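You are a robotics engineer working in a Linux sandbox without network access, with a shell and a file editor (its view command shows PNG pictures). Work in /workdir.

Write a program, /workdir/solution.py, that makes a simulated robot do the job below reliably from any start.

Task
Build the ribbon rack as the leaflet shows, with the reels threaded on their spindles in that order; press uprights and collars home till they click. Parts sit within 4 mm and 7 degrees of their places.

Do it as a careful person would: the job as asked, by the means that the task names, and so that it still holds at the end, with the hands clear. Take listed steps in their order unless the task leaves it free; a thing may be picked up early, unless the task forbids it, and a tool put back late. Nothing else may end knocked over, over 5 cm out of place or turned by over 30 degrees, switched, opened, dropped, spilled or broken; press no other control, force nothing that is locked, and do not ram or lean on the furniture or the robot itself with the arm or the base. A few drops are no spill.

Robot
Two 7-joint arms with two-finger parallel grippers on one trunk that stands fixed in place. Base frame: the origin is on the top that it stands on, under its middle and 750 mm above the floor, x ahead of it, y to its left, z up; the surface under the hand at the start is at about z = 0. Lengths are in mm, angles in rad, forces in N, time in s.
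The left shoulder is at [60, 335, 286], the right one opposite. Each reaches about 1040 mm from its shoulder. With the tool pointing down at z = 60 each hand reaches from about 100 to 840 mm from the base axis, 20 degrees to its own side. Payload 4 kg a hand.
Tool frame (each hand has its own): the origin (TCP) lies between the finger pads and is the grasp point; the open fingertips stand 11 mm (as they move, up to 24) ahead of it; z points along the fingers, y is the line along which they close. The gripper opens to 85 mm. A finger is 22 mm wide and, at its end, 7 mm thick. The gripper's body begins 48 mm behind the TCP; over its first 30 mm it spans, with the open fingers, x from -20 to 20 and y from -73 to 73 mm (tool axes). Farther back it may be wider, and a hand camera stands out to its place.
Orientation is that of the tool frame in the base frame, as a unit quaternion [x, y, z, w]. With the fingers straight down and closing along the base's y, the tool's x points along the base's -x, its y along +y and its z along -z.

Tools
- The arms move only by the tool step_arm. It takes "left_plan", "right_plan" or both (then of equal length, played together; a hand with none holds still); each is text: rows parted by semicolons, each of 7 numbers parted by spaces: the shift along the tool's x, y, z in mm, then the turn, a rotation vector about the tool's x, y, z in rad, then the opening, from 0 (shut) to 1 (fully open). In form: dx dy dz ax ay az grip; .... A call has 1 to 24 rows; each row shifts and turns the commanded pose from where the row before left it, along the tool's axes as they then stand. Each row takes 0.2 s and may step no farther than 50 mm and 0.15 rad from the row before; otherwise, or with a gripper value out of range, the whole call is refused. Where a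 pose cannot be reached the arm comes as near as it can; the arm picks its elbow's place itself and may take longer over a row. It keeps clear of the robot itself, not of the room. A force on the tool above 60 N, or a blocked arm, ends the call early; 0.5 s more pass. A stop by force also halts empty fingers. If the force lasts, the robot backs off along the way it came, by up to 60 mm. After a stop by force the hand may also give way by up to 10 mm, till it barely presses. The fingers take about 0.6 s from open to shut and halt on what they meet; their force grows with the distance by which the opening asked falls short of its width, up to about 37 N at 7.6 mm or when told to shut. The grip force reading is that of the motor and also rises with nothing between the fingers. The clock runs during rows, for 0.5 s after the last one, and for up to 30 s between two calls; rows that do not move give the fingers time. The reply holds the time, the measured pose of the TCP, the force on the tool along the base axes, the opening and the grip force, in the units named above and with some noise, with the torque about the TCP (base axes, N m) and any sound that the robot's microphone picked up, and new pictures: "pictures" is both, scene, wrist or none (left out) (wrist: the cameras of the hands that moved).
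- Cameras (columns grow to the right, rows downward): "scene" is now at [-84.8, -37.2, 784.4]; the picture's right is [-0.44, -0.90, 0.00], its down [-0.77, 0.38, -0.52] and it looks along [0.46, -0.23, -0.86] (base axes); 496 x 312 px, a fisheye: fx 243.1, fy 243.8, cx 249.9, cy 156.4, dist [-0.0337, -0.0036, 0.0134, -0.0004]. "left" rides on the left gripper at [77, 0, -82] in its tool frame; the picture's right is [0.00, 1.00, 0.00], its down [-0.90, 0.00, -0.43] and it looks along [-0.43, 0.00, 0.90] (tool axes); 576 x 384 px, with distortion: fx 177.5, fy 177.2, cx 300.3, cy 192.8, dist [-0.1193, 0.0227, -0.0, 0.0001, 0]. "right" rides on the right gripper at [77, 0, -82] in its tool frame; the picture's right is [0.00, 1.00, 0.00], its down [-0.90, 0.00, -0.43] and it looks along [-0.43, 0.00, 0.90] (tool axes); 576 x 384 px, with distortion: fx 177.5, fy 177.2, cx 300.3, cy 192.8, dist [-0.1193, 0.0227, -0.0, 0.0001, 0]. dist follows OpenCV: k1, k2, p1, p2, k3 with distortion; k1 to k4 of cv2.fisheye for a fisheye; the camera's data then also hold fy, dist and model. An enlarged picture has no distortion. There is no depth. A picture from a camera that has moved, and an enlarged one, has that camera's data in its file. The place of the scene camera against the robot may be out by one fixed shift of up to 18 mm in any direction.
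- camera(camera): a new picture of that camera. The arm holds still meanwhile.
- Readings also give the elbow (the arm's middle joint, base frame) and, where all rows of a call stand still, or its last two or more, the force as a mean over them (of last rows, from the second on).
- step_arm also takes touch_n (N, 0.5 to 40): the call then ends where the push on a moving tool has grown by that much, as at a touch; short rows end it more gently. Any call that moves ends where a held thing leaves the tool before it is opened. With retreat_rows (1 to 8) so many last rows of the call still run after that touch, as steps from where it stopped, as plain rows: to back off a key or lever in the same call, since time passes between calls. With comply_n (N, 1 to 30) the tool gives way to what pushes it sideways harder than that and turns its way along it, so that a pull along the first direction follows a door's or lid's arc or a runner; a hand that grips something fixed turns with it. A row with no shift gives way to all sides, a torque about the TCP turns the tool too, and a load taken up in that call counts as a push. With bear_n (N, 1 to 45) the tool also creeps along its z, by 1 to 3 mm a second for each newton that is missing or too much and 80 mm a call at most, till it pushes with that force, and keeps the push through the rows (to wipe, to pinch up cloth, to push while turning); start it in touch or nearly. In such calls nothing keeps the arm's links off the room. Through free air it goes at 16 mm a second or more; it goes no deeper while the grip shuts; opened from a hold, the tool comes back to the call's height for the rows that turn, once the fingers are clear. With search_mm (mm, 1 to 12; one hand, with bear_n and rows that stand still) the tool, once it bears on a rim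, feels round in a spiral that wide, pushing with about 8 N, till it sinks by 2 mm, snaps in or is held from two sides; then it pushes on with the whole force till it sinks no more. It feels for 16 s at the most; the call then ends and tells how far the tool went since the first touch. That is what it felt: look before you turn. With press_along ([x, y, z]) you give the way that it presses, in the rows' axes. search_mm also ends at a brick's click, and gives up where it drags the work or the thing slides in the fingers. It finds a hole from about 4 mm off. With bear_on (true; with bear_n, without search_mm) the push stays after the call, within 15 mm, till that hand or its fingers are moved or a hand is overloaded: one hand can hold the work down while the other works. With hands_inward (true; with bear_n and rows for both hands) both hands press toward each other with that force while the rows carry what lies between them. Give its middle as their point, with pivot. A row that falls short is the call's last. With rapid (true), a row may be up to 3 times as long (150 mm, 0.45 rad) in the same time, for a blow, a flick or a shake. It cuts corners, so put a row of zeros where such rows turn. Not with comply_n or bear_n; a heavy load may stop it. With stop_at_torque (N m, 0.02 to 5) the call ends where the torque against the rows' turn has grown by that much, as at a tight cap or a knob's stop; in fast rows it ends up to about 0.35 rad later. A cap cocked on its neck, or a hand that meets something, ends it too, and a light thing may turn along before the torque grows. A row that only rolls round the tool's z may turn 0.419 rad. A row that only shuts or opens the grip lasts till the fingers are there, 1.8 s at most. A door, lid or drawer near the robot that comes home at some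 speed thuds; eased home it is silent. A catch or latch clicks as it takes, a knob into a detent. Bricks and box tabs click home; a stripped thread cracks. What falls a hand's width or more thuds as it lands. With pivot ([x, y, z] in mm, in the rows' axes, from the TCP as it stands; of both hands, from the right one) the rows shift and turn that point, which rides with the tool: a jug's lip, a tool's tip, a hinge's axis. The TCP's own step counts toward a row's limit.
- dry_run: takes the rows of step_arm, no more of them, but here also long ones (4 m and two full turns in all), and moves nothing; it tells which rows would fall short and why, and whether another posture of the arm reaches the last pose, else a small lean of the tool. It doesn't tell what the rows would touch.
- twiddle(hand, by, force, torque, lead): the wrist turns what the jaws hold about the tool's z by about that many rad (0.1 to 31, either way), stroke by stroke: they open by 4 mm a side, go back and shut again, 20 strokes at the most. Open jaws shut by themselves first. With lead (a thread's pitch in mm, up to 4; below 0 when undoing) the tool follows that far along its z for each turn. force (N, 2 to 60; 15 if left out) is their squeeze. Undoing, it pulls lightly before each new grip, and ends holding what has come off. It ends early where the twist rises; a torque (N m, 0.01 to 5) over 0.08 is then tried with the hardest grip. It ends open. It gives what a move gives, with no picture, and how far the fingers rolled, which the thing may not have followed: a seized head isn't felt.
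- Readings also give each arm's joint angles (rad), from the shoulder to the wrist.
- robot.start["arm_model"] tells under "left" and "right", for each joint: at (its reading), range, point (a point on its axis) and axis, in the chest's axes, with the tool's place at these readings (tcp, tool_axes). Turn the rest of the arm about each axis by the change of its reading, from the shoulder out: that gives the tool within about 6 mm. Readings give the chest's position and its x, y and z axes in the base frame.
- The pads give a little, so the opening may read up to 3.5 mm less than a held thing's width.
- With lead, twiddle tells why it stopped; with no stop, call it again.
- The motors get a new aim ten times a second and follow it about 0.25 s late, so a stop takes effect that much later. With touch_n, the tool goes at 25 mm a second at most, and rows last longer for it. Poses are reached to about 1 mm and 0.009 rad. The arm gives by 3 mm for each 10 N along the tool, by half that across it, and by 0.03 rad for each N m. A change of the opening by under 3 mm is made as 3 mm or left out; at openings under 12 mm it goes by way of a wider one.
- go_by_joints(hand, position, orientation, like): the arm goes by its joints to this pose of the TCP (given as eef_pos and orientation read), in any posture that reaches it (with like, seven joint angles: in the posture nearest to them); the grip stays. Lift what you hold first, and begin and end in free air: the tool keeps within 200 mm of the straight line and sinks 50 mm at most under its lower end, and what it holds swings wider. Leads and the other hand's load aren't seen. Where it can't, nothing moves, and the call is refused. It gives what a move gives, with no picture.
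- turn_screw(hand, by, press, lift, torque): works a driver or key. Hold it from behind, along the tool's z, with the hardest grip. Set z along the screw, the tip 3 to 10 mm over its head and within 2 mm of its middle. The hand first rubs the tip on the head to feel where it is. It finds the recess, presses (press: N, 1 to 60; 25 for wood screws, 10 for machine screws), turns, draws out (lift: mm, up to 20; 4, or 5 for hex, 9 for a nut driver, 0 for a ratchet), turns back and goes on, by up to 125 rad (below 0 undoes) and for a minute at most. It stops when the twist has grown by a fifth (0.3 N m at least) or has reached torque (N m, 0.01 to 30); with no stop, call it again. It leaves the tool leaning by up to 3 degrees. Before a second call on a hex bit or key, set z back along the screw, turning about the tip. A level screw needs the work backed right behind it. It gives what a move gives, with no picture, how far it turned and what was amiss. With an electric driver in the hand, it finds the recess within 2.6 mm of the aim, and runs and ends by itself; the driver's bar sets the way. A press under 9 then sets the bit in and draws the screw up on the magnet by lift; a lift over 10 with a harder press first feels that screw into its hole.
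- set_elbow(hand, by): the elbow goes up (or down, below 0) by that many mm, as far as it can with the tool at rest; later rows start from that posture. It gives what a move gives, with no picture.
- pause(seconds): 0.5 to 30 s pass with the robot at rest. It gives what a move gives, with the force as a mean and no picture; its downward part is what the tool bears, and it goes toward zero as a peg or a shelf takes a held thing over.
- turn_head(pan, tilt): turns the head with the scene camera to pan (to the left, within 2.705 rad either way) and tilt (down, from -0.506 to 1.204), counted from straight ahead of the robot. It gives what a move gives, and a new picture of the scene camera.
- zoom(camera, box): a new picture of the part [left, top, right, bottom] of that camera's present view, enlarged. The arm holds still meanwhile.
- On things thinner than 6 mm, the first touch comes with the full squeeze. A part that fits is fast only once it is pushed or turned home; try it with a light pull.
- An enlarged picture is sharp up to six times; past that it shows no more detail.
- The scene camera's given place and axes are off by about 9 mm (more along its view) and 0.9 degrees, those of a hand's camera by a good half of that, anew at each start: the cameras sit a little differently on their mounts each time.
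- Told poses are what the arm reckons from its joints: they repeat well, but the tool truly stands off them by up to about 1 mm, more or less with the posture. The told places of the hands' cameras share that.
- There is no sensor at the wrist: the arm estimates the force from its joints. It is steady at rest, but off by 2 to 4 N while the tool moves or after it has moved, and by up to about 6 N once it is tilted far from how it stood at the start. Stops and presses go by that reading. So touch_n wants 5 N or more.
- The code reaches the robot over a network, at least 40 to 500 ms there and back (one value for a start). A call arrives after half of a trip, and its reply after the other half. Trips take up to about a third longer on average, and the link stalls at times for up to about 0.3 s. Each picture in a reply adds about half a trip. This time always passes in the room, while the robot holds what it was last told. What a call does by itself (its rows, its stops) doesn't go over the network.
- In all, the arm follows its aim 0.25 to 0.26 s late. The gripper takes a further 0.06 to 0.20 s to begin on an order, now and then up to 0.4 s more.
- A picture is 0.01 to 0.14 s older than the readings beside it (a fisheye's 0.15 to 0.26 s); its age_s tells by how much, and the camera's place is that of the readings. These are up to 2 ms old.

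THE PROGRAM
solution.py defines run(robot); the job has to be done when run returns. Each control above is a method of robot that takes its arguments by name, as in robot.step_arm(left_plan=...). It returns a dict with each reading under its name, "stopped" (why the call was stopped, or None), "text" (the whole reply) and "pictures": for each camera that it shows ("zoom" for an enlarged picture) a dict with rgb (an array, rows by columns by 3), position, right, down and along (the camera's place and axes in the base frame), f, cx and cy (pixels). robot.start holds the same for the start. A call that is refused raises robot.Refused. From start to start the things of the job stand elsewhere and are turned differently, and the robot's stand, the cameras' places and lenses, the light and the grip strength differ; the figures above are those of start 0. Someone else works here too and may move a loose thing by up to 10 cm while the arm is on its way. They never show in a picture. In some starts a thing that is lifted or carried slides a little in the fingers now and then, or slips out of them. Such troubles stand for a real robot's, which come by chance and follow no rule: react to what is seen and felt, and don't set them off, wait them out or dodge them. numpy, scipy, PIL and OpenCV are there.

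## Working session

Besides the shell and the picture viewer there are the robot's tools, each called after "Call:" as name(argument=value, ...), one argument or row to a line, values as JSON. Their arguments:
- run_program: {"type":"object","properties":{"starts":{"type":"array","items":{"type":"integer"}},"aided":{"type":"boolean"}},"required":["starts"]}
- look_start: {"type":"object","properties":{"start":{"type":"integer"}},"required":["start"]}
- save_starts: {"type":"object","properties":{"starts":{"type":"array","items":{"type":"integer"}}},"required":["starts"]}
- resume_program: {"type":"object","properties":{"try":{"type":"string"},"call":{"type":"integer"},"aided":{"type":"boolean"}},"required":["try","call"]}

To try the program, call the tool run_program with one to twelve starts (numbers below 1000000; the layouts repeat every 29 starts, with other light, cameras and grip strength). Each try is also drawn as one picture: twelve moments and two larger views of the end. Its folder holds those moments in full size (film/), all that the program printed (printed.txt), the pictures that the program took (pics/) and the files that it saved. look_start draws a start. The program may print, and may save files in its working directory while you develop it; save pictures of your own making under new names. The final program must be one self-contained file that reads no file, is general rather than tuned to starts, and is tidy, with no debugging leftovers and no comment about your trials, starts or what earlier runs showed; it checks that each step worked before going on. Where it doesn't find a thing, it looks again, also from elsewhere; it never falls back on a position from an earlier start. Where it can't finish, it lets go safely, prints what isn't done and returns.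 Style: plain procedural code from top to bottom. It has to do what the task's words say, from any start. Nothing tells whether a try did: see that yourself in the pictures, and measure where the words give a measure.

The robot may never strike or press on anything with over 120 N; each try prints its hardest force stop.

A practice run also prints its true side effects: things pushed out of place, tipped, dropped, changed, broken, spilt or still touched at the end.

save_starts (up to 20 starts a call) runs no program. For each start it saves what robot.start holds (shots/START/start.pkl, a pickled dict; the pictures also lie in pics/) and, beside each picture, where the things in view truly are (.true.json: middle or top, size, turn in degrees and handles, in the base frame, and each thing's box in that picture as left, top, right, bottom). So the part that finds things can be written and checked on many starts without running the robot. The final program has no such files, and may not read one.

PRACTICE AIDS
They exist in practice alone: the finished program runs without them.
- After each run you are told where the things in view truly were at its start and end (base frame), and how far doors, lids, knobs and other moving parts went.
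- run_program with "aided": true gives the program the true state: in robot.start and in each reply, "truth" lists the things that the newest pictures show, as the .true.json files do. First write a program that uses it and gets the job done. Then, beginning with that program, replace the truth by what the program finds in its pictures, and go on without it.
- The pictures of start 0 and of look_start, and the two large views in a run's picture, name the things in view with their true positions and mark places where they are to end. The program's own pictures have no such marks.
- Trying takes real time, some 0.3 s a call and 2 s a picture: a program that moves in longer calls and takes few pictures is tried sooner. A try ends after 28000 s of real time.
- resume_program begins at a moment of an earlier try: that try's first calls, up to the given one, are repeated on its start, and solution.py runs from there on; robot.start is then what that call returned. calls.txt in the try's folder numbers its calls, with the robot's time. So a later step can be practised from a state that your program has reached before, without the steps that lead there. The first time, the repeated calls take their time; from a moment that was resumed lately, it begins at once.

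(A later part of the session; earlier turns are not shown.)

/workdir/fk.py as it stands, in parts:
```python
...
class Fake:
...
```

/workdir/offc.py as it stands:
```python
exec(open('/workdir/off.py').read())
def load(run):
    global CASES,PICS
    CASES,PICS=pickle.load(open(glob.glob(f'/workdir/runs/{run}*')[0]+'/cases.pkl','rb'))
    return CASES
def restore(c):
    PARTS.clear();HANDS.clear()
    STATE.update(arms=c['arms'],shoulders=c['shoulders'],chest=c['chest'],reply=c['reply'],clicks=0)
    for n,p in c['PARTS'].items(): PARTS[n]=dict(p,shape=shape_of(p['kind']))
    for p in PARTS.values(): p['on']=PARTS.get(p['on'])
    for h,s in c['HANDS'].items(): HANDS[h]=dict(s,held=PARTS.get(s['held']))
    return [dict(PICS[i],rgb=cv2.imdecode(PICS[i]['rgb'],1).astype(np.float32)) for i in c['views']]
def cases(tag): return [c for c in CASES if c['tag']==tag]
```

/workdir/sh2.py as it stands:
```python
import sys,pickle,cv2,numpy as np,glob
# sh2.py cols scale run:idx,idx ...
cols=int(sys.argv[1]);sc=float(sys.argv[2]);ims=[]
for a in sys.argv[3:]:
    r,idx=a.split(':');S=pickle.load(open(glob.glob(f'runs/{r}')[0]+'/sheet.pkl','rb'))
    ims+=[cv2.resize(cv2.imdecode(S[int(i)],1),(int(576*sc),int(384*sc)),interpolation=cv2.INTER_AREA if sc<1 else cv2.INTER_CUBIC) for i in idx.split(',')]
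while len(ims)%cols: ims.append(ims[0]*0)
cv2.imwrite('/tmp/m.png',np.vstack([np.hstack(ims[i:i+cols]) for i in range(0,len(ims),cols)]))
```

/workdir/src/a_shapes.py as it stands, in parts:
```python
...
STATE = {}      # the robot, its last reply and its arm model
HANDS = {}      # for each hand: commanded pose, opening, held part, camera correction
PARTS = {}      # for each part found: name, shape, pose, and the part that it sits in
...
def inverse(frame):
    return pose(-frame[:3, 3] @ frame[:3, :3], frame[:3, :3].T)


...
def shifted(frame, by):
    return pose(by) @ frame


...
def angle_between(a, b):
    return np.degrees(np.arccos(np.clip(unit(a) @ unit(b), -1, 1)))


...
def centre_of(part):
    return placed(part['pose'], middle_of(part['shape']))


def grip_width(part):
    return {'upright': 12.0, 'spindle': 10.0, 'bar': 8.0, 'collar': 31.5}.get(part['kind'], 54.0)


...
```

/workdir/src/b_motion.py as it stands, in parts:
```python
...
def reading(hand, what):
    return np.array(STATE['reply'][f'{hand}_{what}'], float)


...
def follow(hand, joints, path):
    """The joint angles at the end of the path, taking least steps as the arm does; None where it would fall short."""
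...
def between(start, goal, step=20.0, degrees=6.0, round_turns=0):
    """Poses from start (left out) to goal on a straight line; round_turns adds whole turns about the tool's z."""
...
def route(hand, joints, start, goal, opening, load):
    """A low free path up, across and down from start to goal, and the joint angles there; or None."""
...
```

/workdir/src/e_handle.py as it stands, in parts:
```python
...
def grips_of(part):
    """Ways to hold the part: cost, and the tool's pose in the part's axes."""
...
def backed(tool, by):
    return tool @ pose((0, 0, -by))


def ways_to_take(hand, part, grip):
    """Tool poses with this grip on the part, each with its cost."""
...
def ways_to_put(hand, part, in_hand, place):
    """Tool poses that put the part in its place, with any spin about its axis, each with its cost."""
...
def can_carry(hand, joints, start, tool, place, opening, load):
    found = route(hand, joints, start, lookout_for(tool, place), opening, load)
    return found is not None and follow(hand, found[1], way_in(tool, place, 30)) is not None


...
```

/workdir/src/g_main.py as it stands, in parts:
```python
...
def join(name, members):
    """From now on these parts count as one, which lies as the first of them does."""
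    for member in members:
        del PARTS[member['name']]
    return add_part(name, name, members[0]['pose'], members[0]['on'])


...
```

Call:
run_program(
  starts=[1,2,3,5,7,8,9,10,13,14],
)

```text
start 1: the program ran to its end; ended at 597 s after 290 calls; force stops 0; side effects: none; picture: runs/019_start1/film.png
truly, at the start (base frame, mm): ribbon rack base middle [478.0, -55.0, 12.0], turned 81.0 degrees; reel spindle middle [601.0, -211.0, 18.0], turned -49.0 degrees; narrow ribbon reel middle [465.0, 199.0, 18.0], turned 106.0 degrees; narrow ribbon reel middle [642.0, 308.0, 18.0], turned -160.0 degrees; narrow ribbon reel middle [540.0, 124.0, 18.0], turned 90.0 degrees; narrow ribbon reel middle [449.0, 305.0, 18.0], turned -20.0 degrees; narrow ribbon reel middle [681.0, 207.0, 15.0], turned 7.0 degrees; reel spindle middle [480.0, -215.0, 84.0], turned 90.0 degrees; wide ribbon reel middle [402.0, 110.0, 18.0], turned -49.0 degrees; wide ribbon reel middle [540.0, 296.0, 21.0], turned 90.0 degrees; wide ribbon reel middle [678.0, 27.0, 13.0], turned 55.0 degrees; wide ribbon reel middle [540.0, 210.0, 21.0], turned 90.0 degrees; guide bar middle [596.0, -323.0, 16.0], turned -79.0 degrees; rack upright middle [483.0, -405.0, 69.0], turned 90.0 degrees; rack upright middle [483.0, -345.0, 69.0], turned 90.0 degrees; spindle collar middle [714.0, -328.0, 5.0], turned 168.0 degrees
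truly, at the end (base frame, mm): ribbon rack base middle [477.0, -54.0, 12.0], turned 81.0 degrees; reel spindle middle [601.0, -211.0, 18.0], turned -49.0 degrees; narrow ribbon reel middle [465.0, 199.0, 18.0], turned 106.0 degrees; narrow ribbon reel middle [642.0, 308.0, 18.0], turned -160.0 degrees; narrow ribbon reel middle [540.0, 124.0, 18.0], turned 90.0 degrees; narrow ribbon reel middle [449.0, 305.0, 18.0], turned -20.0 degrees; narrow ribbon reel middle [681.0, 207.0, 15.0], turned 7.0 degrees; reel spindle middle [480.0, -215.0, 84.0], turned 90.0 degrees; wide ribbon reel middle [402.0, 110.0, 18.0], turned -49.0 degrees; wide ribbon reel middle [540.0, 296.0, 21.0], turned 90.0 degrees; wide ribbon reel middle [678.0, 27.0, 13.0], turned 55.0 degrees; wide ribbon reel middle [540.0, 210.0, 21.0], turned 90.0 degrees; guide bar middle [596.0, -323.0, 16.0], turned -79.0 degrees; rack upright middle [466.0, -119.0, 72.0], turned 81.0 degrees; rack upright middle [487.0, 11.0, 72.0], turned 81.0 degrees; spindle collar middle [714.0, -328.0, 5.0], turned 168.0 degrees
Looking again: the spindle 2 is not where it was.
Looking again: the spindle 2 is not where it was.
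Looking again: the spindle 2 is not where it was.
Looking again: the spindle 2 is not where it was.
Looking again: the spindle 2 is not where it was.
Looking again: the spindle 2 is not where it was.
Stopped, because the spindle 2 is not where it was. Not done: upper roll, lower roll, bar.
cpu 86

start 2: the program ran to its end; ended at 1638 s after 762 calls; force stops 0; side effects: none; picture: runs/019_start2/film.png
truly, at the start (base frame, mm): ribbon rack base middle [480.0, -55.0, 12.0], turned 87.0 degrees; reel spindle middle [483.0, -278.0, 84.0], turned 90.0 degrees; narrow ribbon reel middle [418.0, 223.0, 18.0], turned 0.0 degrees; narrow ribbon reel middle [626.0, 296.0, 18.0], turned 90.0 degrees; narrow ribbon reel middle [566.0, 130.0, 18.0], turned -71.0 degrees; narrow ribbon reel middle [404.0, 307.0, 16.0], turned 39.0 degrees; narrow ribbon reel middle [631.0, 228.0, 18.0], turned 1.0 degrees; reel spindle middle [483.0, -218.0, 84.0], turned 90.0 degrees; wide ribbon reel middle [373.0, 128.0, 13.0], turned 95.0 degrees; wide ribbon reel middle [540.0, 296.0, 21.0], turned 90.0 degrees; wide ribbon reel middle [668.0, 69.0, 17.0], turned -163.0 degrees; wide ribbon reel middle [540.0, 210.0, 21.0], turned 90.0 degrees; guide bar middle [638.0, -388.0, 14.0], turned 117.0 degrees; rack upright middle [487.0, -408.0, 69.0], turned 90.0 degrees; rack upright middle [487.0, -348.0, 69.0], turned 90.0 degrees; spindle collar middle [573.0, -282.0, 13.0], turned 90.0 degrees
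truly, at the end (base frame, mm): ribbon rack base middle [479.0, -56.0, 12.0], turned 87.0 degrees; reel spindle middle [427.0, -54.0, 119.0], turned -3.0 degrees; narrow ribbon reel middle [425.0, -97.0, 118.0], turned -3.0 degrees; narrow ribbon reel middle [426.0, -77.0, 118.0], turned -3.0 degrees; narrow ribbon reel middle [427.0, -56.0, 118.0], turned -3.0 degrees; narrow ribbon reel middle [428.0, -36.0, 118.0], turned -3.0 degrees; narrow ribbon reel middle [429.0, -15.0, 118.0], turned -2.0 degrees; reel spindle middle [490.0, -58.0, 69.0], turned -3.0 degrees; wide ribbon reel middle [488.0, -98.0, 68.0], turned -2.0 degrees; wide ribbon reel middle [490.0, -73.0, 68.0], turned -2.0 degrees; wide ribbon reel middle [491.0, -47.0, 68.0], turned -3.0 degrees; wide ribbon reel middle [492.0, -22.0, 68.0], turned -3.0 degrees; guide bar middle [638.0, -389.0, 14.0], turned 117.0 degrees; rack upright middle [476.0, -122.0, 72.0], turned 87.0 degrees; rack upright middle [482.0, 10.0, 72.0], turned 87.0 degrees; spindle collar middle [493.0, -4.0, 69.0], turned -3.0 degrees
Looking again: the spindle 2 is not where it was.
Looking again: there is no way to carry the spindle 2.
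Looking again: the spindle 2 does not sit right.
Looking again: the lower roll does not sit right.
Looking again: the bar cannot be taken.
Looking again: the bar cannot be taken.
Looking again: the bar cannot be taken.
Looking again: the bar cannot be taken.
Looking again: the bar cannot be taken.
Looking again: the bar cannot be taken.
Stopped, because the bar cannot be taken. Not done: bar.
cpu 158

start 3: the program ran to its end; ended at 673 s after 411 calls; force stops 0; side effects: none; picture: runs/019_start3/film.png
truly, at the start (base frame, mm): ribbon rack base middle [583.0, -65.0, 12.0], turned 176.0 degrees; reel spindle middle [471.0, -283.0, 84.0], turned 95.0 degrees; narrow ribbon reel middle [454.0, 210.0, 18.0], turned 90.0 degrees; narrow ribbon reel middle [705.0, 287.0, 10.0], turned 17.0 degrees; narrow ribbon reel middle [540.0, 124.0, 18.0], turned 90.0 degrees; narrow ribbon reel middle [454.0, 296.0, 18.0], turned 90.0 degrees; narrow ribbon reel middle [626.0, 210.0, 18.0], turned 90.0 degrees; reel spindle middle [466.0, -223.0, 84.0], turned 95.0 degrees; wide ribbon reel middle [345.0, 203.0, 13.0], turned 132.0 degrees; wide ribbon reel middle [540.0, 296.0, 21.0], turned 90.0 degrees; wide ribbon reel middle [628.0, 80.0, 19.0], turned -40.0 degrees; wide ribbon reel middle [540.0, 210.0, 21.0], turned 90.0 degrees; guide bar middle [686.0, -295.0, 12.0], turned -65.0 degrees; rack upright middle [485.0, -412.0, 69.0], turned 95.0 degrees; rack upright middle [480.0, -352.0, 69.0], turned 95.0 degrees; spindle collar middle [688.0, -347.0, 10.0], turned -71.0 degrees
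truly, at the end (base frame, mm): ribbon rack base middle [584.0, -66.0, 12.0], turned 176.0 degrees; reel spindle middle [471.0, -283.0, 84.0], turned 95.0 degrees; narrow ribbon reel middle [454.0, 210.0, 18.0], turned 90.0 degrees; narrow ribbon reel middle [705.0, 287.0, 10.0], turned 17.0 degrees; narrow ribbon reel middle [540.0, 124.0, 18.0], turned 90.0 degrees; narrow ribbon reel middle [454.0, 296.0, 18.0], turned 90.0 degrees; narrow ribbon reel middle [626.0, 210.0, 18.0], turned 90.0 degrees; reel spindle middle [466.0, -223.0, 84.0], turned 95.0 degrees; wide ribbon reel middle [345.0, 203.0, 13.0], turned 132.0 degrees; wide ribbon reel middle [540.0, 296.0, 21.0], turned 90.0 degrees; wide ribbon reel middle [628.0, 80.0, 19.0], turned -40.0 degrees; wide ribbon reel middle [540.0, 210.0, 21.0], turned 90.0 degrees; guide bar middle [686.0, -295.0, 12.0], turned -65.0 degrees; rack upright middle [650.0, -72.0, 79.0], turned 176.0 degrees; rack upright middle [518.0, -61.0, 72.0], turned 176.0 degrees; spindle collar middle [688.0, -347.0, 10.0], turned -71.0 degrees
Looking again: the upright 2 did not click.
Looking again: the upright 2 did not click.
Looking again: the upright 2 did not click.
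Looking again: the upright 2 did not click.
Looking again: the upright 2 did not click.
Looking again: the upright 2 did not click.
Stopped, because the upright 2 did not click. Not done: uprights, upper roll, lower roll, bar.
cpu 49

start 5: the program ran to its end; ended at 636 s after 297 calls; force stops 0; side effects: none; picture: runs/019_start5/film.png
truly, at the start (base frame, mm): ribbon rack base middle [527.0, -53.0, 12.0], turned 95.0 degrees; reel spindle middle [548.0, -268.0, 19.0], turned -164.0 degrees; narrow ribbon reel middle [444.0, 200.0, 18.0], turned 166.0 degrees; narrow ribbon reel middle [708.0, 213.0, 10.0], turned 0.0 degrees; narrow ribbon reel middle [540.0, 124.0, 18.0], turned 90.0 degrees; narrow ribbon reel middle [454.0, 314.0, 18.0], turned -73.0 degrees; narrow ribbon reel middle [626.0, 210.0, 18.0], turned 90.0 degrees; reel spindle middle [480.0, -215.0, 84.0], turned 90.0 degrees; wide ribbon reel middle [450.0, 104.0, 21.0], turned 82.0 degrees; wide ribbon reel middle [582.0, 309.0, 21.0], turned 123.0 degrees; wide ribbon reel middle [675.0, -113.0, 13.0], turned -18.0 degrees; wide ribbon reel middle [540.0, 210.0, 21.0], turned 90.0 degrees; guide bar middle [690.0, -320.0, 8.0], turned -88.0 degrees; rack upright middle [483.0, -405.0, 69.0], turned 90.0 degrees; rack upright middle [483.0, -345.0, 69.0], turned 90.0 degrees; spindle collar middle [610.0, -417.0, 13.0], turned -9.0 degrees
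truly, at the end (base frame, mm): ribbon rack base middle [526.0, -53.0, 12.0], turned 96.0 degrees; reel spindle middle [548.0, -268.0, 19.0], turned -164.0 degrees; narrow ribbon reel middle [444.0, 200.0, 18.0], turned 166.0 degrees; narrow ribbon reel middle [708.0, 213.0, 10.0], turned 0.0 degrees; narrow ribbon reel middle [540.0, 124.0, 18.0], turned 90.0 degrees; narrow ribbon reel middle [454.0, 314.0, 18.0], turned -73.0 degrees; narrow ribbon reel middle [626.0, 210.0, 18.0], turned 90.0 degrees; reel spindle middle [480.0, -215.0, 84.0], turned 90.0 degrees; wide ribbon reel middle [450.0, 104.0, 21.0], turned 82.0 degrees; wide ribbon reel middle [582.0, 309.0, 21.0], turned 123.0 degrees; wide ribbon reel middle [675.0, -113.0, 13.0], turned -18.0 degrees; wide ribbon reel middle [540.0, 210.0, 21.0], turned 90.0 degrees; guide bar middle [690.0, -320.0, 8.0], turned -88.0 degrees; rack upright middle [532.0, -118.0, 72.0], turned 96.0 degrees; rack upright middle [519.0, 13.0, 72.0], turned 96.0 degrees; spindle collar middle [610.0, -417.0, 13.0], turned -9.0 degrees
Looking again: the spindle 2 is not where it was.
Looking again: the spindle 2 is not where it was.
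Looking again: the spindle 2 is not where it was.
Looking again: the spindle 2 is not where it was.
Looking again: the spindle 2 is not where it was.
Looking again: the spindle 2 is not where it was.
Stopped, because the spindle 2 is not where it was. Not done: upper roll, lower roll, bar.
cpu 73

start 7: the program ran to its end; ended at 1231 s after 560 calls; force stops 0; side effects: none; picture: runs/019_start7/film.png
truly, at the start (base frame, mm): ribbon rack base middle [467.0, -95.0, 12.0], turned 83.0 degrees; reel spindle middle [595.0, -422.0, 19.0], turned 33.0 degrees; narrow ribbon reel middle [454.0, 160.0, 18.0], turned 90.0 degrees; narrow ribbon reel middle [707.0, 254.0, 10.0], turned 139.0 degrees; narrow ribbon reel middle [540.0, 74.0, 18.0], turned 90.0 degrees; narrow ribbon reel middle [411.0, 249.0, 17.0], turned -47.0 degrees; narrow ribbon reel middle [705.0, 146.0, 10.0], turned 77.0 degrees; reel spindle middle [480.0, -265.0, 84.0], turned 90.0 degrees; wide ribbon reel middle [432.0, 74.0, 21.0], turned -126.0 degrees; wide ribbon reel middle [548.0, 258.0, 21.0], turned 37.0 degrees; wide ribbon reel middle [678.0, -178.0, 13.0], turned 172.0 degrees; wide ribbon reel middle [613.0, 152.0, 21.0], turned -114.0 degrees; guide bar middle [650.0, -360.0, 24.0], turned 90.0 degrees; rack upright middle [483.0, -455.0, 69.0], turned 90.0 degrees; rack upright middle [483.0, -395.0, 69.0], turned 90.0 degrees; spindle collar middle [704.0, -409.0, 5.0], turned -6.0 degrees
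truly, at the end (base frame, mm): ribbon rack base middle [466.0, -95.0, 12.0], turned 84.0 degrees; reel spindle middle [478.0, -97.0, 69.0], turned -6.0 degrees; narrow ribbon reel middle [411.0, -134.0, 118.0], turned 174.0 degrees; narrow ribbon reel middle [413.0, -114.0, 118.0], turned 174.0 degrees; narrow ribbon reel middle [415.0, -94.0, 118.0], turned 174.0 degrees; narrow ribbon reel middle [417.0, -73.0, 118.0], turned -6.0 degrees; narrow ribbon reel middle [419.0, -53.0, 118.0], turned 174.0 degrees; reel spindle middle [415.0, -91.0, 119.0], turned 174.0 degrees; wide ribbon reel middle [474.0, -137.0, 68.0], turned -6.0 degrees; wide ribbon reel middle [477.0, -112.0, 68.0], turned 174.0 degrees; wide ribbon reel middle [480.0, -87.0, 68.0], turned 174.0 degrees; wide ribbon reel middle [482.0, -61.0, 68.0], turned -6.0 degrees; guide bar middle [524.0, -101.0, 50.0], turned 84.0 degrees; rack upright middle [459.0, -160.0, 72.0], turned 84.0 degrees; rack upright middle [473.0, -29.0, 72.0], turned 84.0 degrees; spindle collar middle [484.0, -43.0, 69.0], turned -6.0 degrees
Looking again: the spindle 1 does not sit right.
Looking again: the bar slipped out.
The rack is built.
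cpu 157

start 8: the program ran to its end; ended at 1260 s after 547 calls; force stops 0; side effects: none; picture: runs/019_start8/film.png
truly, at the start (base frame, mm): ribbon rack base middle [536.0, -64.0, 12.0], turned -169.0 degrees; reel spindle middle [594.0, -390.0, 14.0], turned -160.0 degrees; narrow ribbon reel middle [396.0, 197.0, 15.0], turned -90.0 degrees; narrow ribbon reel middle [626.0, 296.0, 18.0], turned 90.0 degrees; narrow ribbon reel middle [540.0, 124.0, 18.0], turned 90.0 degrees; narrow ribbon reel middle [454.0, 296.0, 18.0], turned 90.0 degrees; narrow ribbon reel middle [688.0, 199.0, 14.0], turned 106.0 degrees; reel spindle middle [480.0, -215.0, 84.0], turned 90.0 degrees; wide ribbon reel middle [398.0, 91.0, 17.0], turned -75.0 degrees; wide ribbon reel middle [540.0, 296.0, 21.0], turned 90.0 degrees; wide ribbon reel middle [705.0, -96.0, 13.0], turned 12.0 degrees; wide ribbon reel middle [547.0, 199.0, 21.0], turned -74.0 degrees; guide bar middle [442.0, -457.0, 8.0], turned 167.0 degrees; rack upright middle [483.0, -405.0, 69.0], turned 90.0 degrees; rack upright middle [483.0, -345.0, 69.0], turned 90.0 degrees; spindle collar middle [692.0, -398.0, 9.0], turned 72.0 degrees
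truly, at the end (base frame, mm): ribbon rack base middle [531.0, -42.0, 12.0], turned -163.0 degrees; reel spindle middle [594.0, -390.0, 14.0], turned -160.0 degrees; narrow ribbon reel middle [356.0, -298.0, 26.0], turned 4.0 degrees; narrow ribbon reel middle [356.0, -278.0, 27.0], turned -176.0 degrees; narrow ribbon reel middle [354.0, -258.0, 26.0], turned -175.0 degrees; narrow ribbon reel middle [353.0, -238.0, 26.0], turned 4.0 degrees; narrow ribbon reel middle [353.0, -218.0, 26.0], turned 4.0 degrees; reel spindle middle [354.0, -255.0, 26.0], turned 180.0 degrees; wide ribbon reel middle [398.0, 91.0, 17.0], turned -75.0 degrees; wide ribbon reel middle [540.0, 296.0, 21.0], turned 90.0 degrees; wide ribbon reel middle [705.0, -96.0, 13.0], turned 12.0 degrees; wide ribbon reel middle [551.0, -214.0, 21.0], turned -75.0 degrees; guide bar middle [442.0, -457.0, 8.0], turned 167.0 degrees; rack upright middle [594.0, -24.0, 72.0], turned -163.0 degrees; rack upright middle [468.0, -62.0, 72.0], turned -163.0 degrees; spindle collar middle [692.0, -398.0, 10.0], turned 73.0 degrees
Looking again: the rack is not where it was.
Looking again: the upper roll slipped out.
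Looking again: the upper roll is not to be seen.
Looking again: there is no way to get the upper roll to its place.
Looking again: there is no way to get the upper roll to its place.
Looking again: there is no way to get the upper roll to its place.
Stopped, because there is no way to get the upper roll to its place. Not done: upper roll, lower roll, bar.
cpu 133

start 9: the program ran to its end; ended at 1132 s after 524 calls; force stops 0; side effects: none; picture: runs/019_start9/film.png
truly, at the start (base frame, mm): ribbon rack base middle [512.0, -105.0, 12.0], turned 99.0 degrees; reel spindle middle [701.0, -370.0, 13.0], turned 96.0 degrees; narrow ribbon reel middle [454.0, 160.0, 18.0], turned 90.0 degrees; narrow ribbon reel middle [626.0, 246.0, 18.0], turned 90.0 degrees; narrow ribbon reel middle [540.0, 74.0, 18.0], turned 90.0 degrees; narrow ribbon reel middle [454.0, 246.0, 18.0], turned 90.0 degrees; narrow ribbon reel middle [711.0, 150.0, 10.0], turned -179.0 degrees; reel spindle middle [484.0, -268.0, 84.0], turned 87.0 degrees; wide ribbon reel middle [388.0, 71.0, 16.0], turned 110.0 degrees; wide ribbon reel middle [526.0, 183.0, 21.0], turned 176.0 degrees; wide ribbon reel middle [688.0, -58.0, 13.0], turned -59.0 degrees; wide ribbon reel middle [607.0, 160.0, 21.0], turned -83.0 degrees; guide bar middle [653.0, -449.0, 13.0], turned 27.0 degrees; rack upright middle [478.0, -458.0, 69.0], turned 87.0 degrees; rack upright middle [481.0, -398.0, 69.0], turned 87.0 degrees; spindle collar middle [606.0, -407.0, 13.0], turned -80.0 degrees
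truly, at the end (base frame, mm): ribbon rack base middle [512.0, -104.0, 12.0], turned 99.0 degrees; reel spindle middle [702.0, -370.0, 13.0], turned 96.0 degrees; narrow ribbon reel middle [468.0, -155.0, 118.0], turned -171.0 degrees; narrow ribbon reel middle [465.0, -134.0, 118.0], turned -171.0 degrees; narrow ribbon reel middle [461.0, -114.0, 118.0], turned -171.0 degrees; narrow ribbon reel middle [458.0, -94.0, 118.0], turned -171.0 degrees; narrow ribbon reel middle [455.0, -74.0, 118.0], turned -171.0 degrees; reel spindle middle [461.0, -112.0, 119.0], turned -171.0 degrees; wide ribbon reel middle [388.0, 71.0, 16.0], turned 110.0 degrees; wide ribbon reel middle [501.0, 59.0, 21.0], turned 178.0 degrees; wide ribbon reel middle [688.0, -58.0, 13.0], turned -59.0 degrees; wide ribbon reel middle [607.0, 160.0, 21.0], turned -83.0 degrees; guide bar middle [579.0, -420.0, 14.0], turned 88.0 degrees; rack upright middle [522.0, -170.0, 72.0], turned 99.0 degrees; rack upright middle [501.0, -39.0, 72.0], turned 99.0 degrees; spindle collar middle [452.0, -59.0, 119.0], turned 9.0 degrees
Looking again: there is no way to get the spindle 1 to its place.
Looking again: there is no way to lay the bar aside.
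Looking again: there is no way to get the spindle 1 to its place.
Looking again: there is no way to get the spindle 1 to its place.
Looking again: there is no way to get the spindle 1 to its place.
Looking again: there is no way to get the spindle 1 to its place.
Stopped, because there is no way to get the spindle 1 to its place. Not done: lower roll, bar.
cpu 112

start 10: the program ran to its end; ended at 1563 s after 545 calls; force stops 0; side effects: none; picture: runs/019_start10/film.png
truly, at the start (base frame, mm): ribbon rack base middle [532.0, -56.0, 12.0], turned 86.0 degrees; reel spindle middle [480.0, -275.0, 84.0], turned 90.0 degrees; narrow ribbon reel middle [619.0, 292.0, 18.0], turned 114.0 degrees; narrow ribbon reel middle [700.0, 290.0, 10.0], turned -101.0 degrees; narrow ribbon reel middle [477.0, 121.0, 18.0], turned 90.0 degrees; narrow ribbon reel middle [454.0, 296.0, 18.0], turned 90.0 degrees; narrow ribbon reel middle [626.0, 210.0, 18.0], turned 90.0 degrees; reel spindle middle [500.0, -213.0, 30.0], turned 70.0 degrees; wide ribbon reel middle [373.0, 271.0, 13.0], turned -113.0 degrees; wide ribbon reel middle [540.0, 296.0, 21.0], turned 90.0 degrees; wide ribbon reel middle [704.0, -74.0, 13.0], turned 56.0 degrees; wide ribbon reel middle [472.0, 214.0, 21.0], turned 19.0 degrees; guide bar middle [644.0, -395.0, 13.0], turned -66.0 degrees; rack upright middle [483.0, -405.0, 69.0], turned 90.0 degrees; rack upright middle [483.0, -345.0, 69.0], turned 90.0 degrees; spindle collar middle [697.0, -372.0, 5.0], turned 174.0 degrees
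truly, at the end (base frame, mm): ribbon rack base middle [532.0, -56.0, 12.0], turned 86.0 degrees; reel spindle middle [480.0, -52.0, 119.0], turned -4.0 degrees; narrow ribbon reel middle [477.0, -95.0, 118.0], turned 176.0 degrees; narrow ribbon reel middle [478.0, -75.0, 118.0], turned 176.0 degrees; narrow ribbon reel middle [480.0, -54.0, 118.0], turned -4.0 degrees; narrow ribbon reel middle [481.0, -34.0, 118.0], turned -4.0 degrees; narrow ribbon reel middle [482.0, -14.0, 118.0], turned -4.0 degrees; reel spindle middle [575.0, -441.0, 15.0], turned -3.0 degrees; wide ribbon reel middle [373.0, 271.0, 13.0], turned -113.0 degrees; wide ribbon reel middle [540.0, 296.0, 21.0], turned 90.0 degrees; wide ribbon reel middle [704.0, -74.0, 13.0], turned 56.0 degrees; wide ribbon reel middle [472.0, 214.0, 21.0], turned 19.0 degrees; guide bar middle [644.0, -395.0, 13.0], turned -66.0 degrees; rack upright middle [527.0, -122.0, 72.0], turned 86.0 degrees; rack upright middle [536.0, 10.0, 72.0], turned 86.0 degrees; spindle collar middle [697.0, -372.0, 5.0], turned 174.0 degrees
Looking again: the spindle 2 is not where it was.
Looking again: there is no way to get the spindle 2 to its place.
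Looking again: there is no way to get the spindle 2 to its place.
Looking again: there is no way to get the spindle 2 to its place.
Looking again: there is no way to get the spindle 2 to its place.
Looking again: there is no way to get the spindle 2 to its place.
Looking again: there is no way to get the spindle 2 to its place.
Stopped, because there is no way to get the spindle 2 to its place. Not done: lower roll, bar.
cpu 1261

start 13: the program ran to its end; ended at 1106 s after 551 calls; force stops 0; side effects: none; picture: runs/019_start13/film.png
truly, at the start (base frame, mm): ribbon rack base middle [524.0, -63.0, 12.0], turned 91.0 degrees; reel spindle middle [626.0, -377.0, 19.0], turned 35.0 degrees; narrow ribbon reel middle [398.0, 207.0, 15.0], turned 1.0 degrees; narrow ribbon reel middle [626.0, 296.0, 18.0], turned 90.0 degrees; narrow ribbon reel middle [540.0, 124.0, 18.0], turned 90.0 degrees; narrow ribbon reel middle [388.0, 291.0, 10.0], turned -169.0 degrees; narrow ribbon reel middle [708.0, 269.0, 10.0], turned -75.0 degrees; reel spindle middle [480.0, -215.0, 84.0], turned 90.0 degrees; wide ribbon reel middle [388.0, 119.0, 16.0], turned -48.0 degrees; wide ribbon reel middle [540.0, 296.0, 21.0], turned 90.0 degrees; wide ribbon reel middle [619.0, 92.0, 21.0], turned -67.0 degrees; wide ribbon reel middle [538.0, 222.0, 21.0], turned -158.0 degrees; guide bar middle [608.0, -447.0, 12.0], turned -10.0 degrees; rack upright middle [483.0, -405.0, 69.0], turned 90.0 degrees; rack upright middle [483.0, -345.0, 69.0], turned 90.0 degrees; spindle collar middle [613.0, -296.0, 13.0], turned -115.0 degrees
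truly, at the end (base frame, mm): ribbon rack base middle [524.0, -63.0, 12.0], turned 91.0 degrees; reel spindle middle [536.0, -63.0, 69.0], turned 1.0 degrees; narrow ribbon reel middle [474.0, -106.0, 118.0], turned 1.0 degrees; narrow ribbon reel middle [473.0, -86.0, 118.0], turned -179.0 degrees; narrow ribbon reel middle [473.0, -65.0, 118.0], turned -179.0 degrees; narrow ribbon reel middle [472.0, -44.0, 118.0], turned 1.0 degrees; narrow ribbon reel middle [472.0, -24.0, 118.0], turned 1.0 degrees; reel spindle middle [473.0, -63.0, 119.0], turned -179.0 degrees; wide ribbon reel middle [536.0, -104.0, 68.0], turned -179.0 degrees; wide ribbon reel middle [536.0, -79.0, 68.0], turned 1.0 degrees; wide ribbon reel middle [535.0, -53.0, 68.0], turned -179.0 degrees; wide ribbon reel middle [535.0, -27.0, 68.0], turned 1.0 degrees; guide bar middle [583.0, -60.0, 50.0], turned -89.0 degrees; rack upright middle [525.0, -129.0, 72.0], turned 91.0 degrees; rack upright middle [523.0, 3.0, 72.0], turned 91.0 degrees; spindle collar middle [534.0, -10.0, 69.0], turned -179.0 degrees
Looking again: the bar slipped out.
Looking again: the bar slipped out.
The rack is built.
cpu 119

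start 14: the program ran to its end; ended at 982 s after 539 calls; force stops 0; side effects: none; picture: runs/019_start14/film.png
truly, at the start (base frame, mm): ribbon rack base middle [483.0, -33.0, 12.0], turned 88.0 degrees; reel spindle middle [426.0, -463.0, 20.0], turned 126.0 degrees; narrow ribbon reel middle [384.0, 205.0, 10.0], turned -108.0 degrees; narrow ribbon reel middle [626.0, 296.0, 18.0], turned 90.0 degrees; narrow ribbon reel middle [527.0, 139.0, 18.0], turned -97.0 degrees; narrow ribbon reel middle [454.0, 296.0, 18.0], turned 90.0 degrees; narrow ribbon reel middle [626.0, 210.0, 18.0], turned 90.0 degrees; reel spindle middle [480.0, -215.0, 84.0], turned 90.0 degrees; wide ribbon reel middle [454.0, 124.0, 21.0], turned 90.0 degrees; wide ribbon reel middle [540.0, 296.0, 21.0], turned 90.0 degrees; wide ribbon reel middle [678.0, -26.0, 13.0], turned 121.0 degrees; wide ribbon reel middle [540.0, 210.0, 21.0], turned 90.0 degrees; guide bar middle [652.0, -384.0, 13.0], turned 41.0 degrees; rack upright middle [483.0, -405.0, 69.0], turned 90.0 degrees; rack upright middle [483.0, -345.0, 69.0], turned 90.0 degrees; spindle collar middle [714.0, -370.0, 5.0], turned -172.0 degrees
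truly, at the end (base frame, mm): ribbon rack base middle [482.0, -32.0, 12.0], turned 88.0 degrees; reel spindle middle [428.0, -465.0, 20.0], turned 128.0 degrees; narrow ribbon reel middle [387.0, 202.0, 10.0], turned -119.0 degrees; narrow ribbon reel middle [626.0, 296.0, 18.0], turned 90.0 degrees; narrow ribbon reel middle [527.0, 139.0, 18.0], turned -97.0 degrees; narrow ribbon reel middle [454.0, 296.0, 18.0], turned 90.0 degrees; narrow ribbon reel middle [626.0, 210.0, 18.0], turned 90.0 degrees; reel spindle middle [481.0, -276.0, 84.0], turned 88.0 degrees; wide ribbon reel middle [454.0, 124.0, 21.0], turned 90.0 degrees; wide ribbon reel middle [540.0, 296.0, 21.0], turned 90.0 degrees; wide ribbon reel middle [678.0, -26.0, 13.0], turned 121.0 degrees; wide ribbon reel middle [540.0, 210.0, 21.0], turned 90.0 degrees; guide bar middle [653.0, -384.0, 13.0], turned 41.0 degrees; rack upright middle [479.0, -98.0, 72.0], turned 88.0 degrees; rack upright middle [484.0, 34.0, 72.0], turned 88.0 degrees; spindle collar middle [714.0, -370.0, 5.0], turned -172.0 degrees
Looking again: the spindle 2 is not where it was.
Looking again: the spindle 2 is not where it was.
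Looking again: the spindle 2 is not where it was.
Looking again: the spindle 2 is not where it was.
Looking again: the spindle 2 is not where it was.
Looking again: the spindle 2 is not where it was.
Looking again: the spindle 2 is not where it was.
Looking again: the spindle 2 is not where it was.
Looking again: the spindle 2 is not where it was.
Looking again: the spindle 2 is not where it was.
Looking again: the spindle 2 is not where it was.
Stopped, because the spindle 2 is not where it was. Not done: upper roll, lower roll, bar.
cpu 88
```

```bash
cd /workdir; for s in 1 5 14 2 10; do echo == $s; grep -B2 'TROUBLE the spindle . is not where' runs/019_start$s/log.txt | grep 'fit ' | head -2 | cut -c1-140; done; i() { grep -B2 'TROUBLE the spindle . is not where' runs/019_start$1/log.txt | grep 'fit ' | head -1 | awk '{print $4}'; }; python3 sh2.py 3 0.75 019_start1:$(i 1) 019_start5:$(i 5) 019_start14:$(i 14) 019_start2:$(i 2) 019_start10:$(i 10)
```

```text
== 1
[137 t281.8] fit 42 k46 c137 rest spindle 2 0.54 d[0.1 0.  0. ] r[ 1.4 -1.1  0. ] at [ 478.  -216.4    9.2]
[162 t328.6] fit 61 k68 c162 rest spindle 2 0.57 d[0. 0. 0.] r[-1.1 -1.   0. ] at [ 478.  -216.4    9.2]
== 5
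[140 t297.9] fit 42 k46 c140 rest spindle 2 0.49 d[ 0. -0.  0.] r[-0.7  1.9 -0. ] at [ 476.5 -214.8    9.2]
[165 t350.2] fit 62 k69 c165 rest spindle 2 0.44 d[ 0. -0.  0.] r[-0.6  1.8  0. ] at [ 476.5 -214.8    9.2]
== 14
[132 t269.9] fit 41 k45 c132 rest spindle 2 0.64 d[0.1 0.1 0. ] r[ 3.8 -0.4 -0. ] at [ 478.8 -216.2    8.9]
[159 t314.9] fit 59 k66 c159 rest spindle 2 0.60 d[0.1 0.1 0. ] r[-0.3  0.1  0. ] at [ 478.9 -216.2    8.9]
== 2
[283 t612.2] fit 64 k77 c283 rest spindle 2 0.26 d[-7.9  6.2  0.2] r[-0.9  1.   0.8] at [ 591.6 -162.3   17.9]
== 10
[141 t312.2] fit 41 k45 c141 rest spindle 2 0.15 d[ 8.8  7.3 -4.3] r[0.1 0.2 0.6] at [ 438.  -181.7   25. ]
```

View /tmp/m.png

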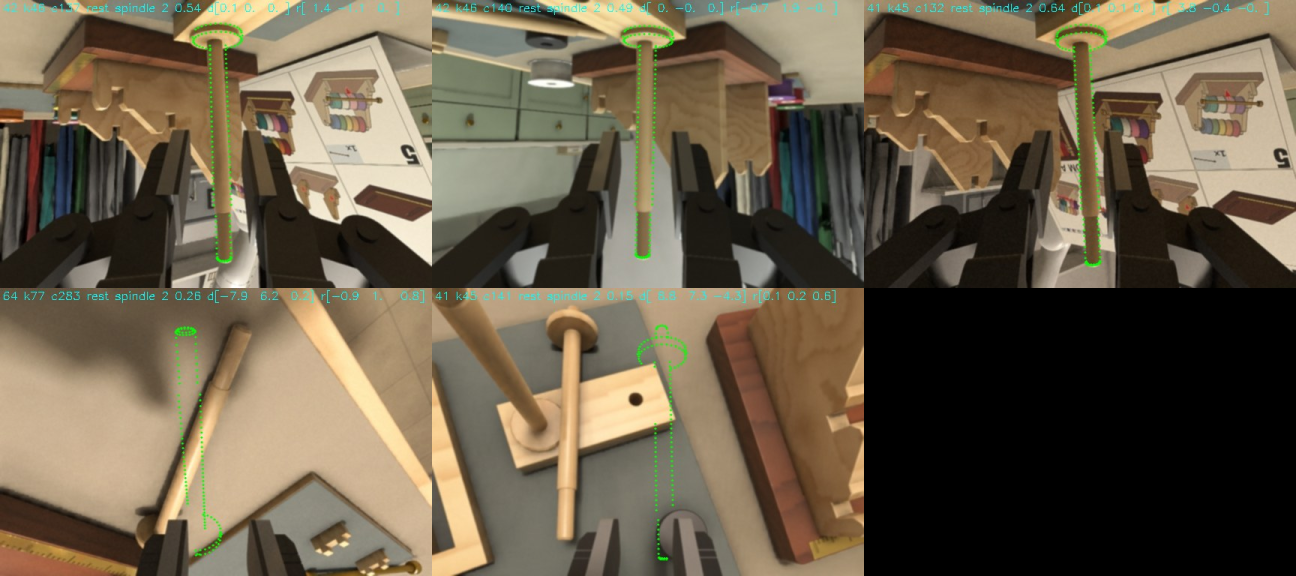

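```bash
cd /workdir; cat >> fk.py <<'EOF'
def grip_case(run,i):
    load(run);c=CASES[i];restore(c);STATE.update(reply=dict(STATE['reply']),robot=Fake())
    return PARTS[c['name']],dict(c['place'],on=PARTS[c['place']['on']])
def why(part,place,hands=('right','left'),n=3):
    print(part['name'],centre_of(part).round(),part['pose'][:3,2].round(2))
    for hand in hands:
        for c,g in grips_of(part):
            T=ways_to_take(hand,part,g)
            if not T: continue
            P=ways_to_put(hand,part,inverse(g),place);r=[]
            for a,take in T[:n]:
                f=route(hand,reading(hand,'joint angles'),HANDS[hand]['aim'],backed(take,70),grip_width(part)+12,None)
                q=f and follow(hand,f[1],between(backed(take,70),take)+between(take,shifted(take,30*Z)))
                if q is None: r.append('noroute' if not f else 'nofollow');continue
                part['hand']=hand;r.append(''.join('Y' if can_carry(hand,q,shifted(take,30*Z),put,place,grip_width(part),(part['shape'],inverse(g))) else 'n' for _,put in P[:6]));del part['hand']
            print(hand[0],c,g[:3,3].round(),round(angle_between(g[:3,2],-Z)),len(T),len(P),r)
EOF
grep -E 'grip case|TROUBLE' runs/019_start10/log.txt | tail -n +9 | cut -c1-110 | uniq -c -f2 | head -24; grep -E 'grip case|TROUBLE' runs/019_start9/log.txt | tail -n +11 | cut -c1-110 | uniq -c -f2| head -14; python3 - <<'EOF'
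exec(open('/workdir/fk.py').read())
for run in ('019_start10','019_start9','019_start8','019_start2'):
    load(run);print(run,[(i,c['name'],c['calls']) for i,c in enumerate(CASES) if c['tag']=='grip' and c['place']['entered']!=30][9:])
EOF
```

```text
      1 [240 t540.2] grip case 86 green left pitch 27 z 16 cpu 0.9
      1 [261 t585.6] grip case 91 blue left pitch 27 z 16 cpu 0.3
      1 [278 t622.7] grip case 96 collar 1 right pitch 0 z 21 cpu 1.0
      1 [307 t683.8] grip case 100 upper roll right pitch 72 z 75 cpu 0.9
      1 [324 t717.9] TROUBLE there is no way to get the spindle 2 to its place
      1 [324 t717.9] grip case 106 spindle 2 right pitch 72 z 55 cpu 0.5
      2 [336 t773.5] TROUBLE there is no way to get the spindle 2 to its place
      1 [355 t846.5] grip case 122 spindle 2 right pitch 55 z 84 cpu 0.2
      1 [360 t887.8] grip case 124 spindle 2 right pitch 55 z 86 cpu 0.3
      2 [371 t908.3] TROUBLE there is no way to get the spindle 2 to its place
      1 [388 t964.2] grip case 140 spindle 2 right pitch 55 z 84 cpu 0.2
      1 [393 t1005.3] grip case 142 spindle 2 right pitch 55 z 86 cpu 0.3
      2 [405 t1028.6] TROUBLE there is no way to get the spindle 2 to its place
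      1 [423 t1088.1] grip case 158 spindle 2 right pitch 55 z 84 cpu 0.2
      2 [438 t1147.9] TROUBLE there is no way to get the spindle 2 to its place
      1 [455 t1207.5] grip case 174 spindle 2 right pitch 55 z 84 cpu 0.2
      1 [461 t1249.5] grip case 176 spindle 2 right pitch 55 z 86 cpu 0.4
      2 [472 t1270.5] TROUBLE there is no way to get the spindle 2 to its place
      1 [494 t1347.9] grip case 192 spindle 2 right pitch 55 z 84 cpu 0.2
      1 [500 t1390.5] grip case 194 spindle 2 right pitch 55 z 84 cpu 0.1
      2 [511 t1411.1] TROUBLE there is no way to get the spindle 2 to its place
      1 [528 t1467.4] grip case 210 spindle 2 right pitch 55 z 84 cpu 0.2
      1 [541 t1525.4] TROUBLE there is no way to get the spindle 2 to its place
      1 [302 t645.3] TROUBLE there is no way to get the spindle 1 to its place
      1 [302 t645.3] grip case 86 bar right pitch 90 z -22 cpu 0.6
      1 [307 t662.6] grip case 88 bar right pitch 90 z 40 cpu 1.0
      2 [321 t689.2] TROUBLE there is no way to get the spindle 1 to its place
      1 [345 t729.3] grip case 105 bar right pitch 90 z 0 cpu 0.2
     20 [350 t742.8] TROUBLE there is no way to get the bar to its place
      1 [350 t742.8] TROUBLE there is no way to lay the bar aside
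      1 [372 t802.6] TROUBLE there is no way to get the spindle 1 to its place
      1 [372 t802.6] grip case 140 pink right pitch 27 z 13 cpu 0.3
      2 [387 t840.1] TROUBLE there is no way to get the spindle 1 to its place
      1 [409 t882.4] grip case 156 pink right pitch 27 z 12 cpu 0.2
      2 [423 t917.8] TROUBLE there is no way to get the spindle 1 to its place
      1 [441 t946.4] grip case 172 pink right pitch 27 z 12 cpu 0.2
      2 [455 t982.0] TROUBLE there is no way to get the spindle 1 to its place
019_start10 [(105, 'spindle 2', 324), (108, 'spindle 2', 336), (121, 'spindle 2', 355), (126, 'spindle 2', 371), (139, 'spindle 2', 388), (144, 'spindle 2', 405), (157, 'spindle 2', 423), (160, 'spindle 2', 438), (173, 'spindle 2', 455), (178, 'spindle 2', 472), (191, 'spindle 2', 494), (196, 'spindle 2', 511), (209, 'spindle 2', 528), (212, 'spindle 2', 541)]
019_start9 [(80, 'upper roll', 286), (85, 'spindle 1', 302), (90, 'spindle 1', 321), (104, 'spindle 1', 345), (139, 'spindle 1', 372), (142, 'spindle 1', 387), (155, 'spindle 1', 409), (158, 'spindle 1', 423), (171, 'spindle 1', 441), (174, 'spindle 1', 455), (188, 'spindle 1', 472), (191, 'spindle 1', 488), (205, 'spindle 1', 506), (208, 'spindle 1', 520)]
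019_start8 [(78, 'collar 1', 275), (82, 'upper roll', 300), (101, 'upper roll', 335), (144, 'upper roll', 428), (146, 'upper roll', 434), (149, 'upper roll', 446), (163, 'upper roll', 464), (166, 'upper roll', 480), (180, 'upper roll', 497), (183, 'upper roll', 510), (197, 'upper roll', 530), (200, 'upper roll', 544)]
019_start2 [(76, 'spindle 2', 275), (100, 'spindle 2', 311), (104, 'spindle 2', 328), (106, 'spindle 2', 336), (124, 'spindle 2', 389), (148, 'spindle 2', 439), (157, 'purple', 473), (162, 'pink', 494), (167, 'white', 513), (172, 'teal', 532), (177, 'collar 2', 550), (181, 'lower roll', 578), (193, 'lower roll', 619), (198, 'bar', 639), (200, 'bar', 646), (202, 'bar', 650), (209, 'bar', 668), (216, 'bar', 687), (218, 'bar', 692), (225, 'bar', 710), (232, 'bar', 724), (239, 'bar', 741), (246, 'bar', 758)]
```

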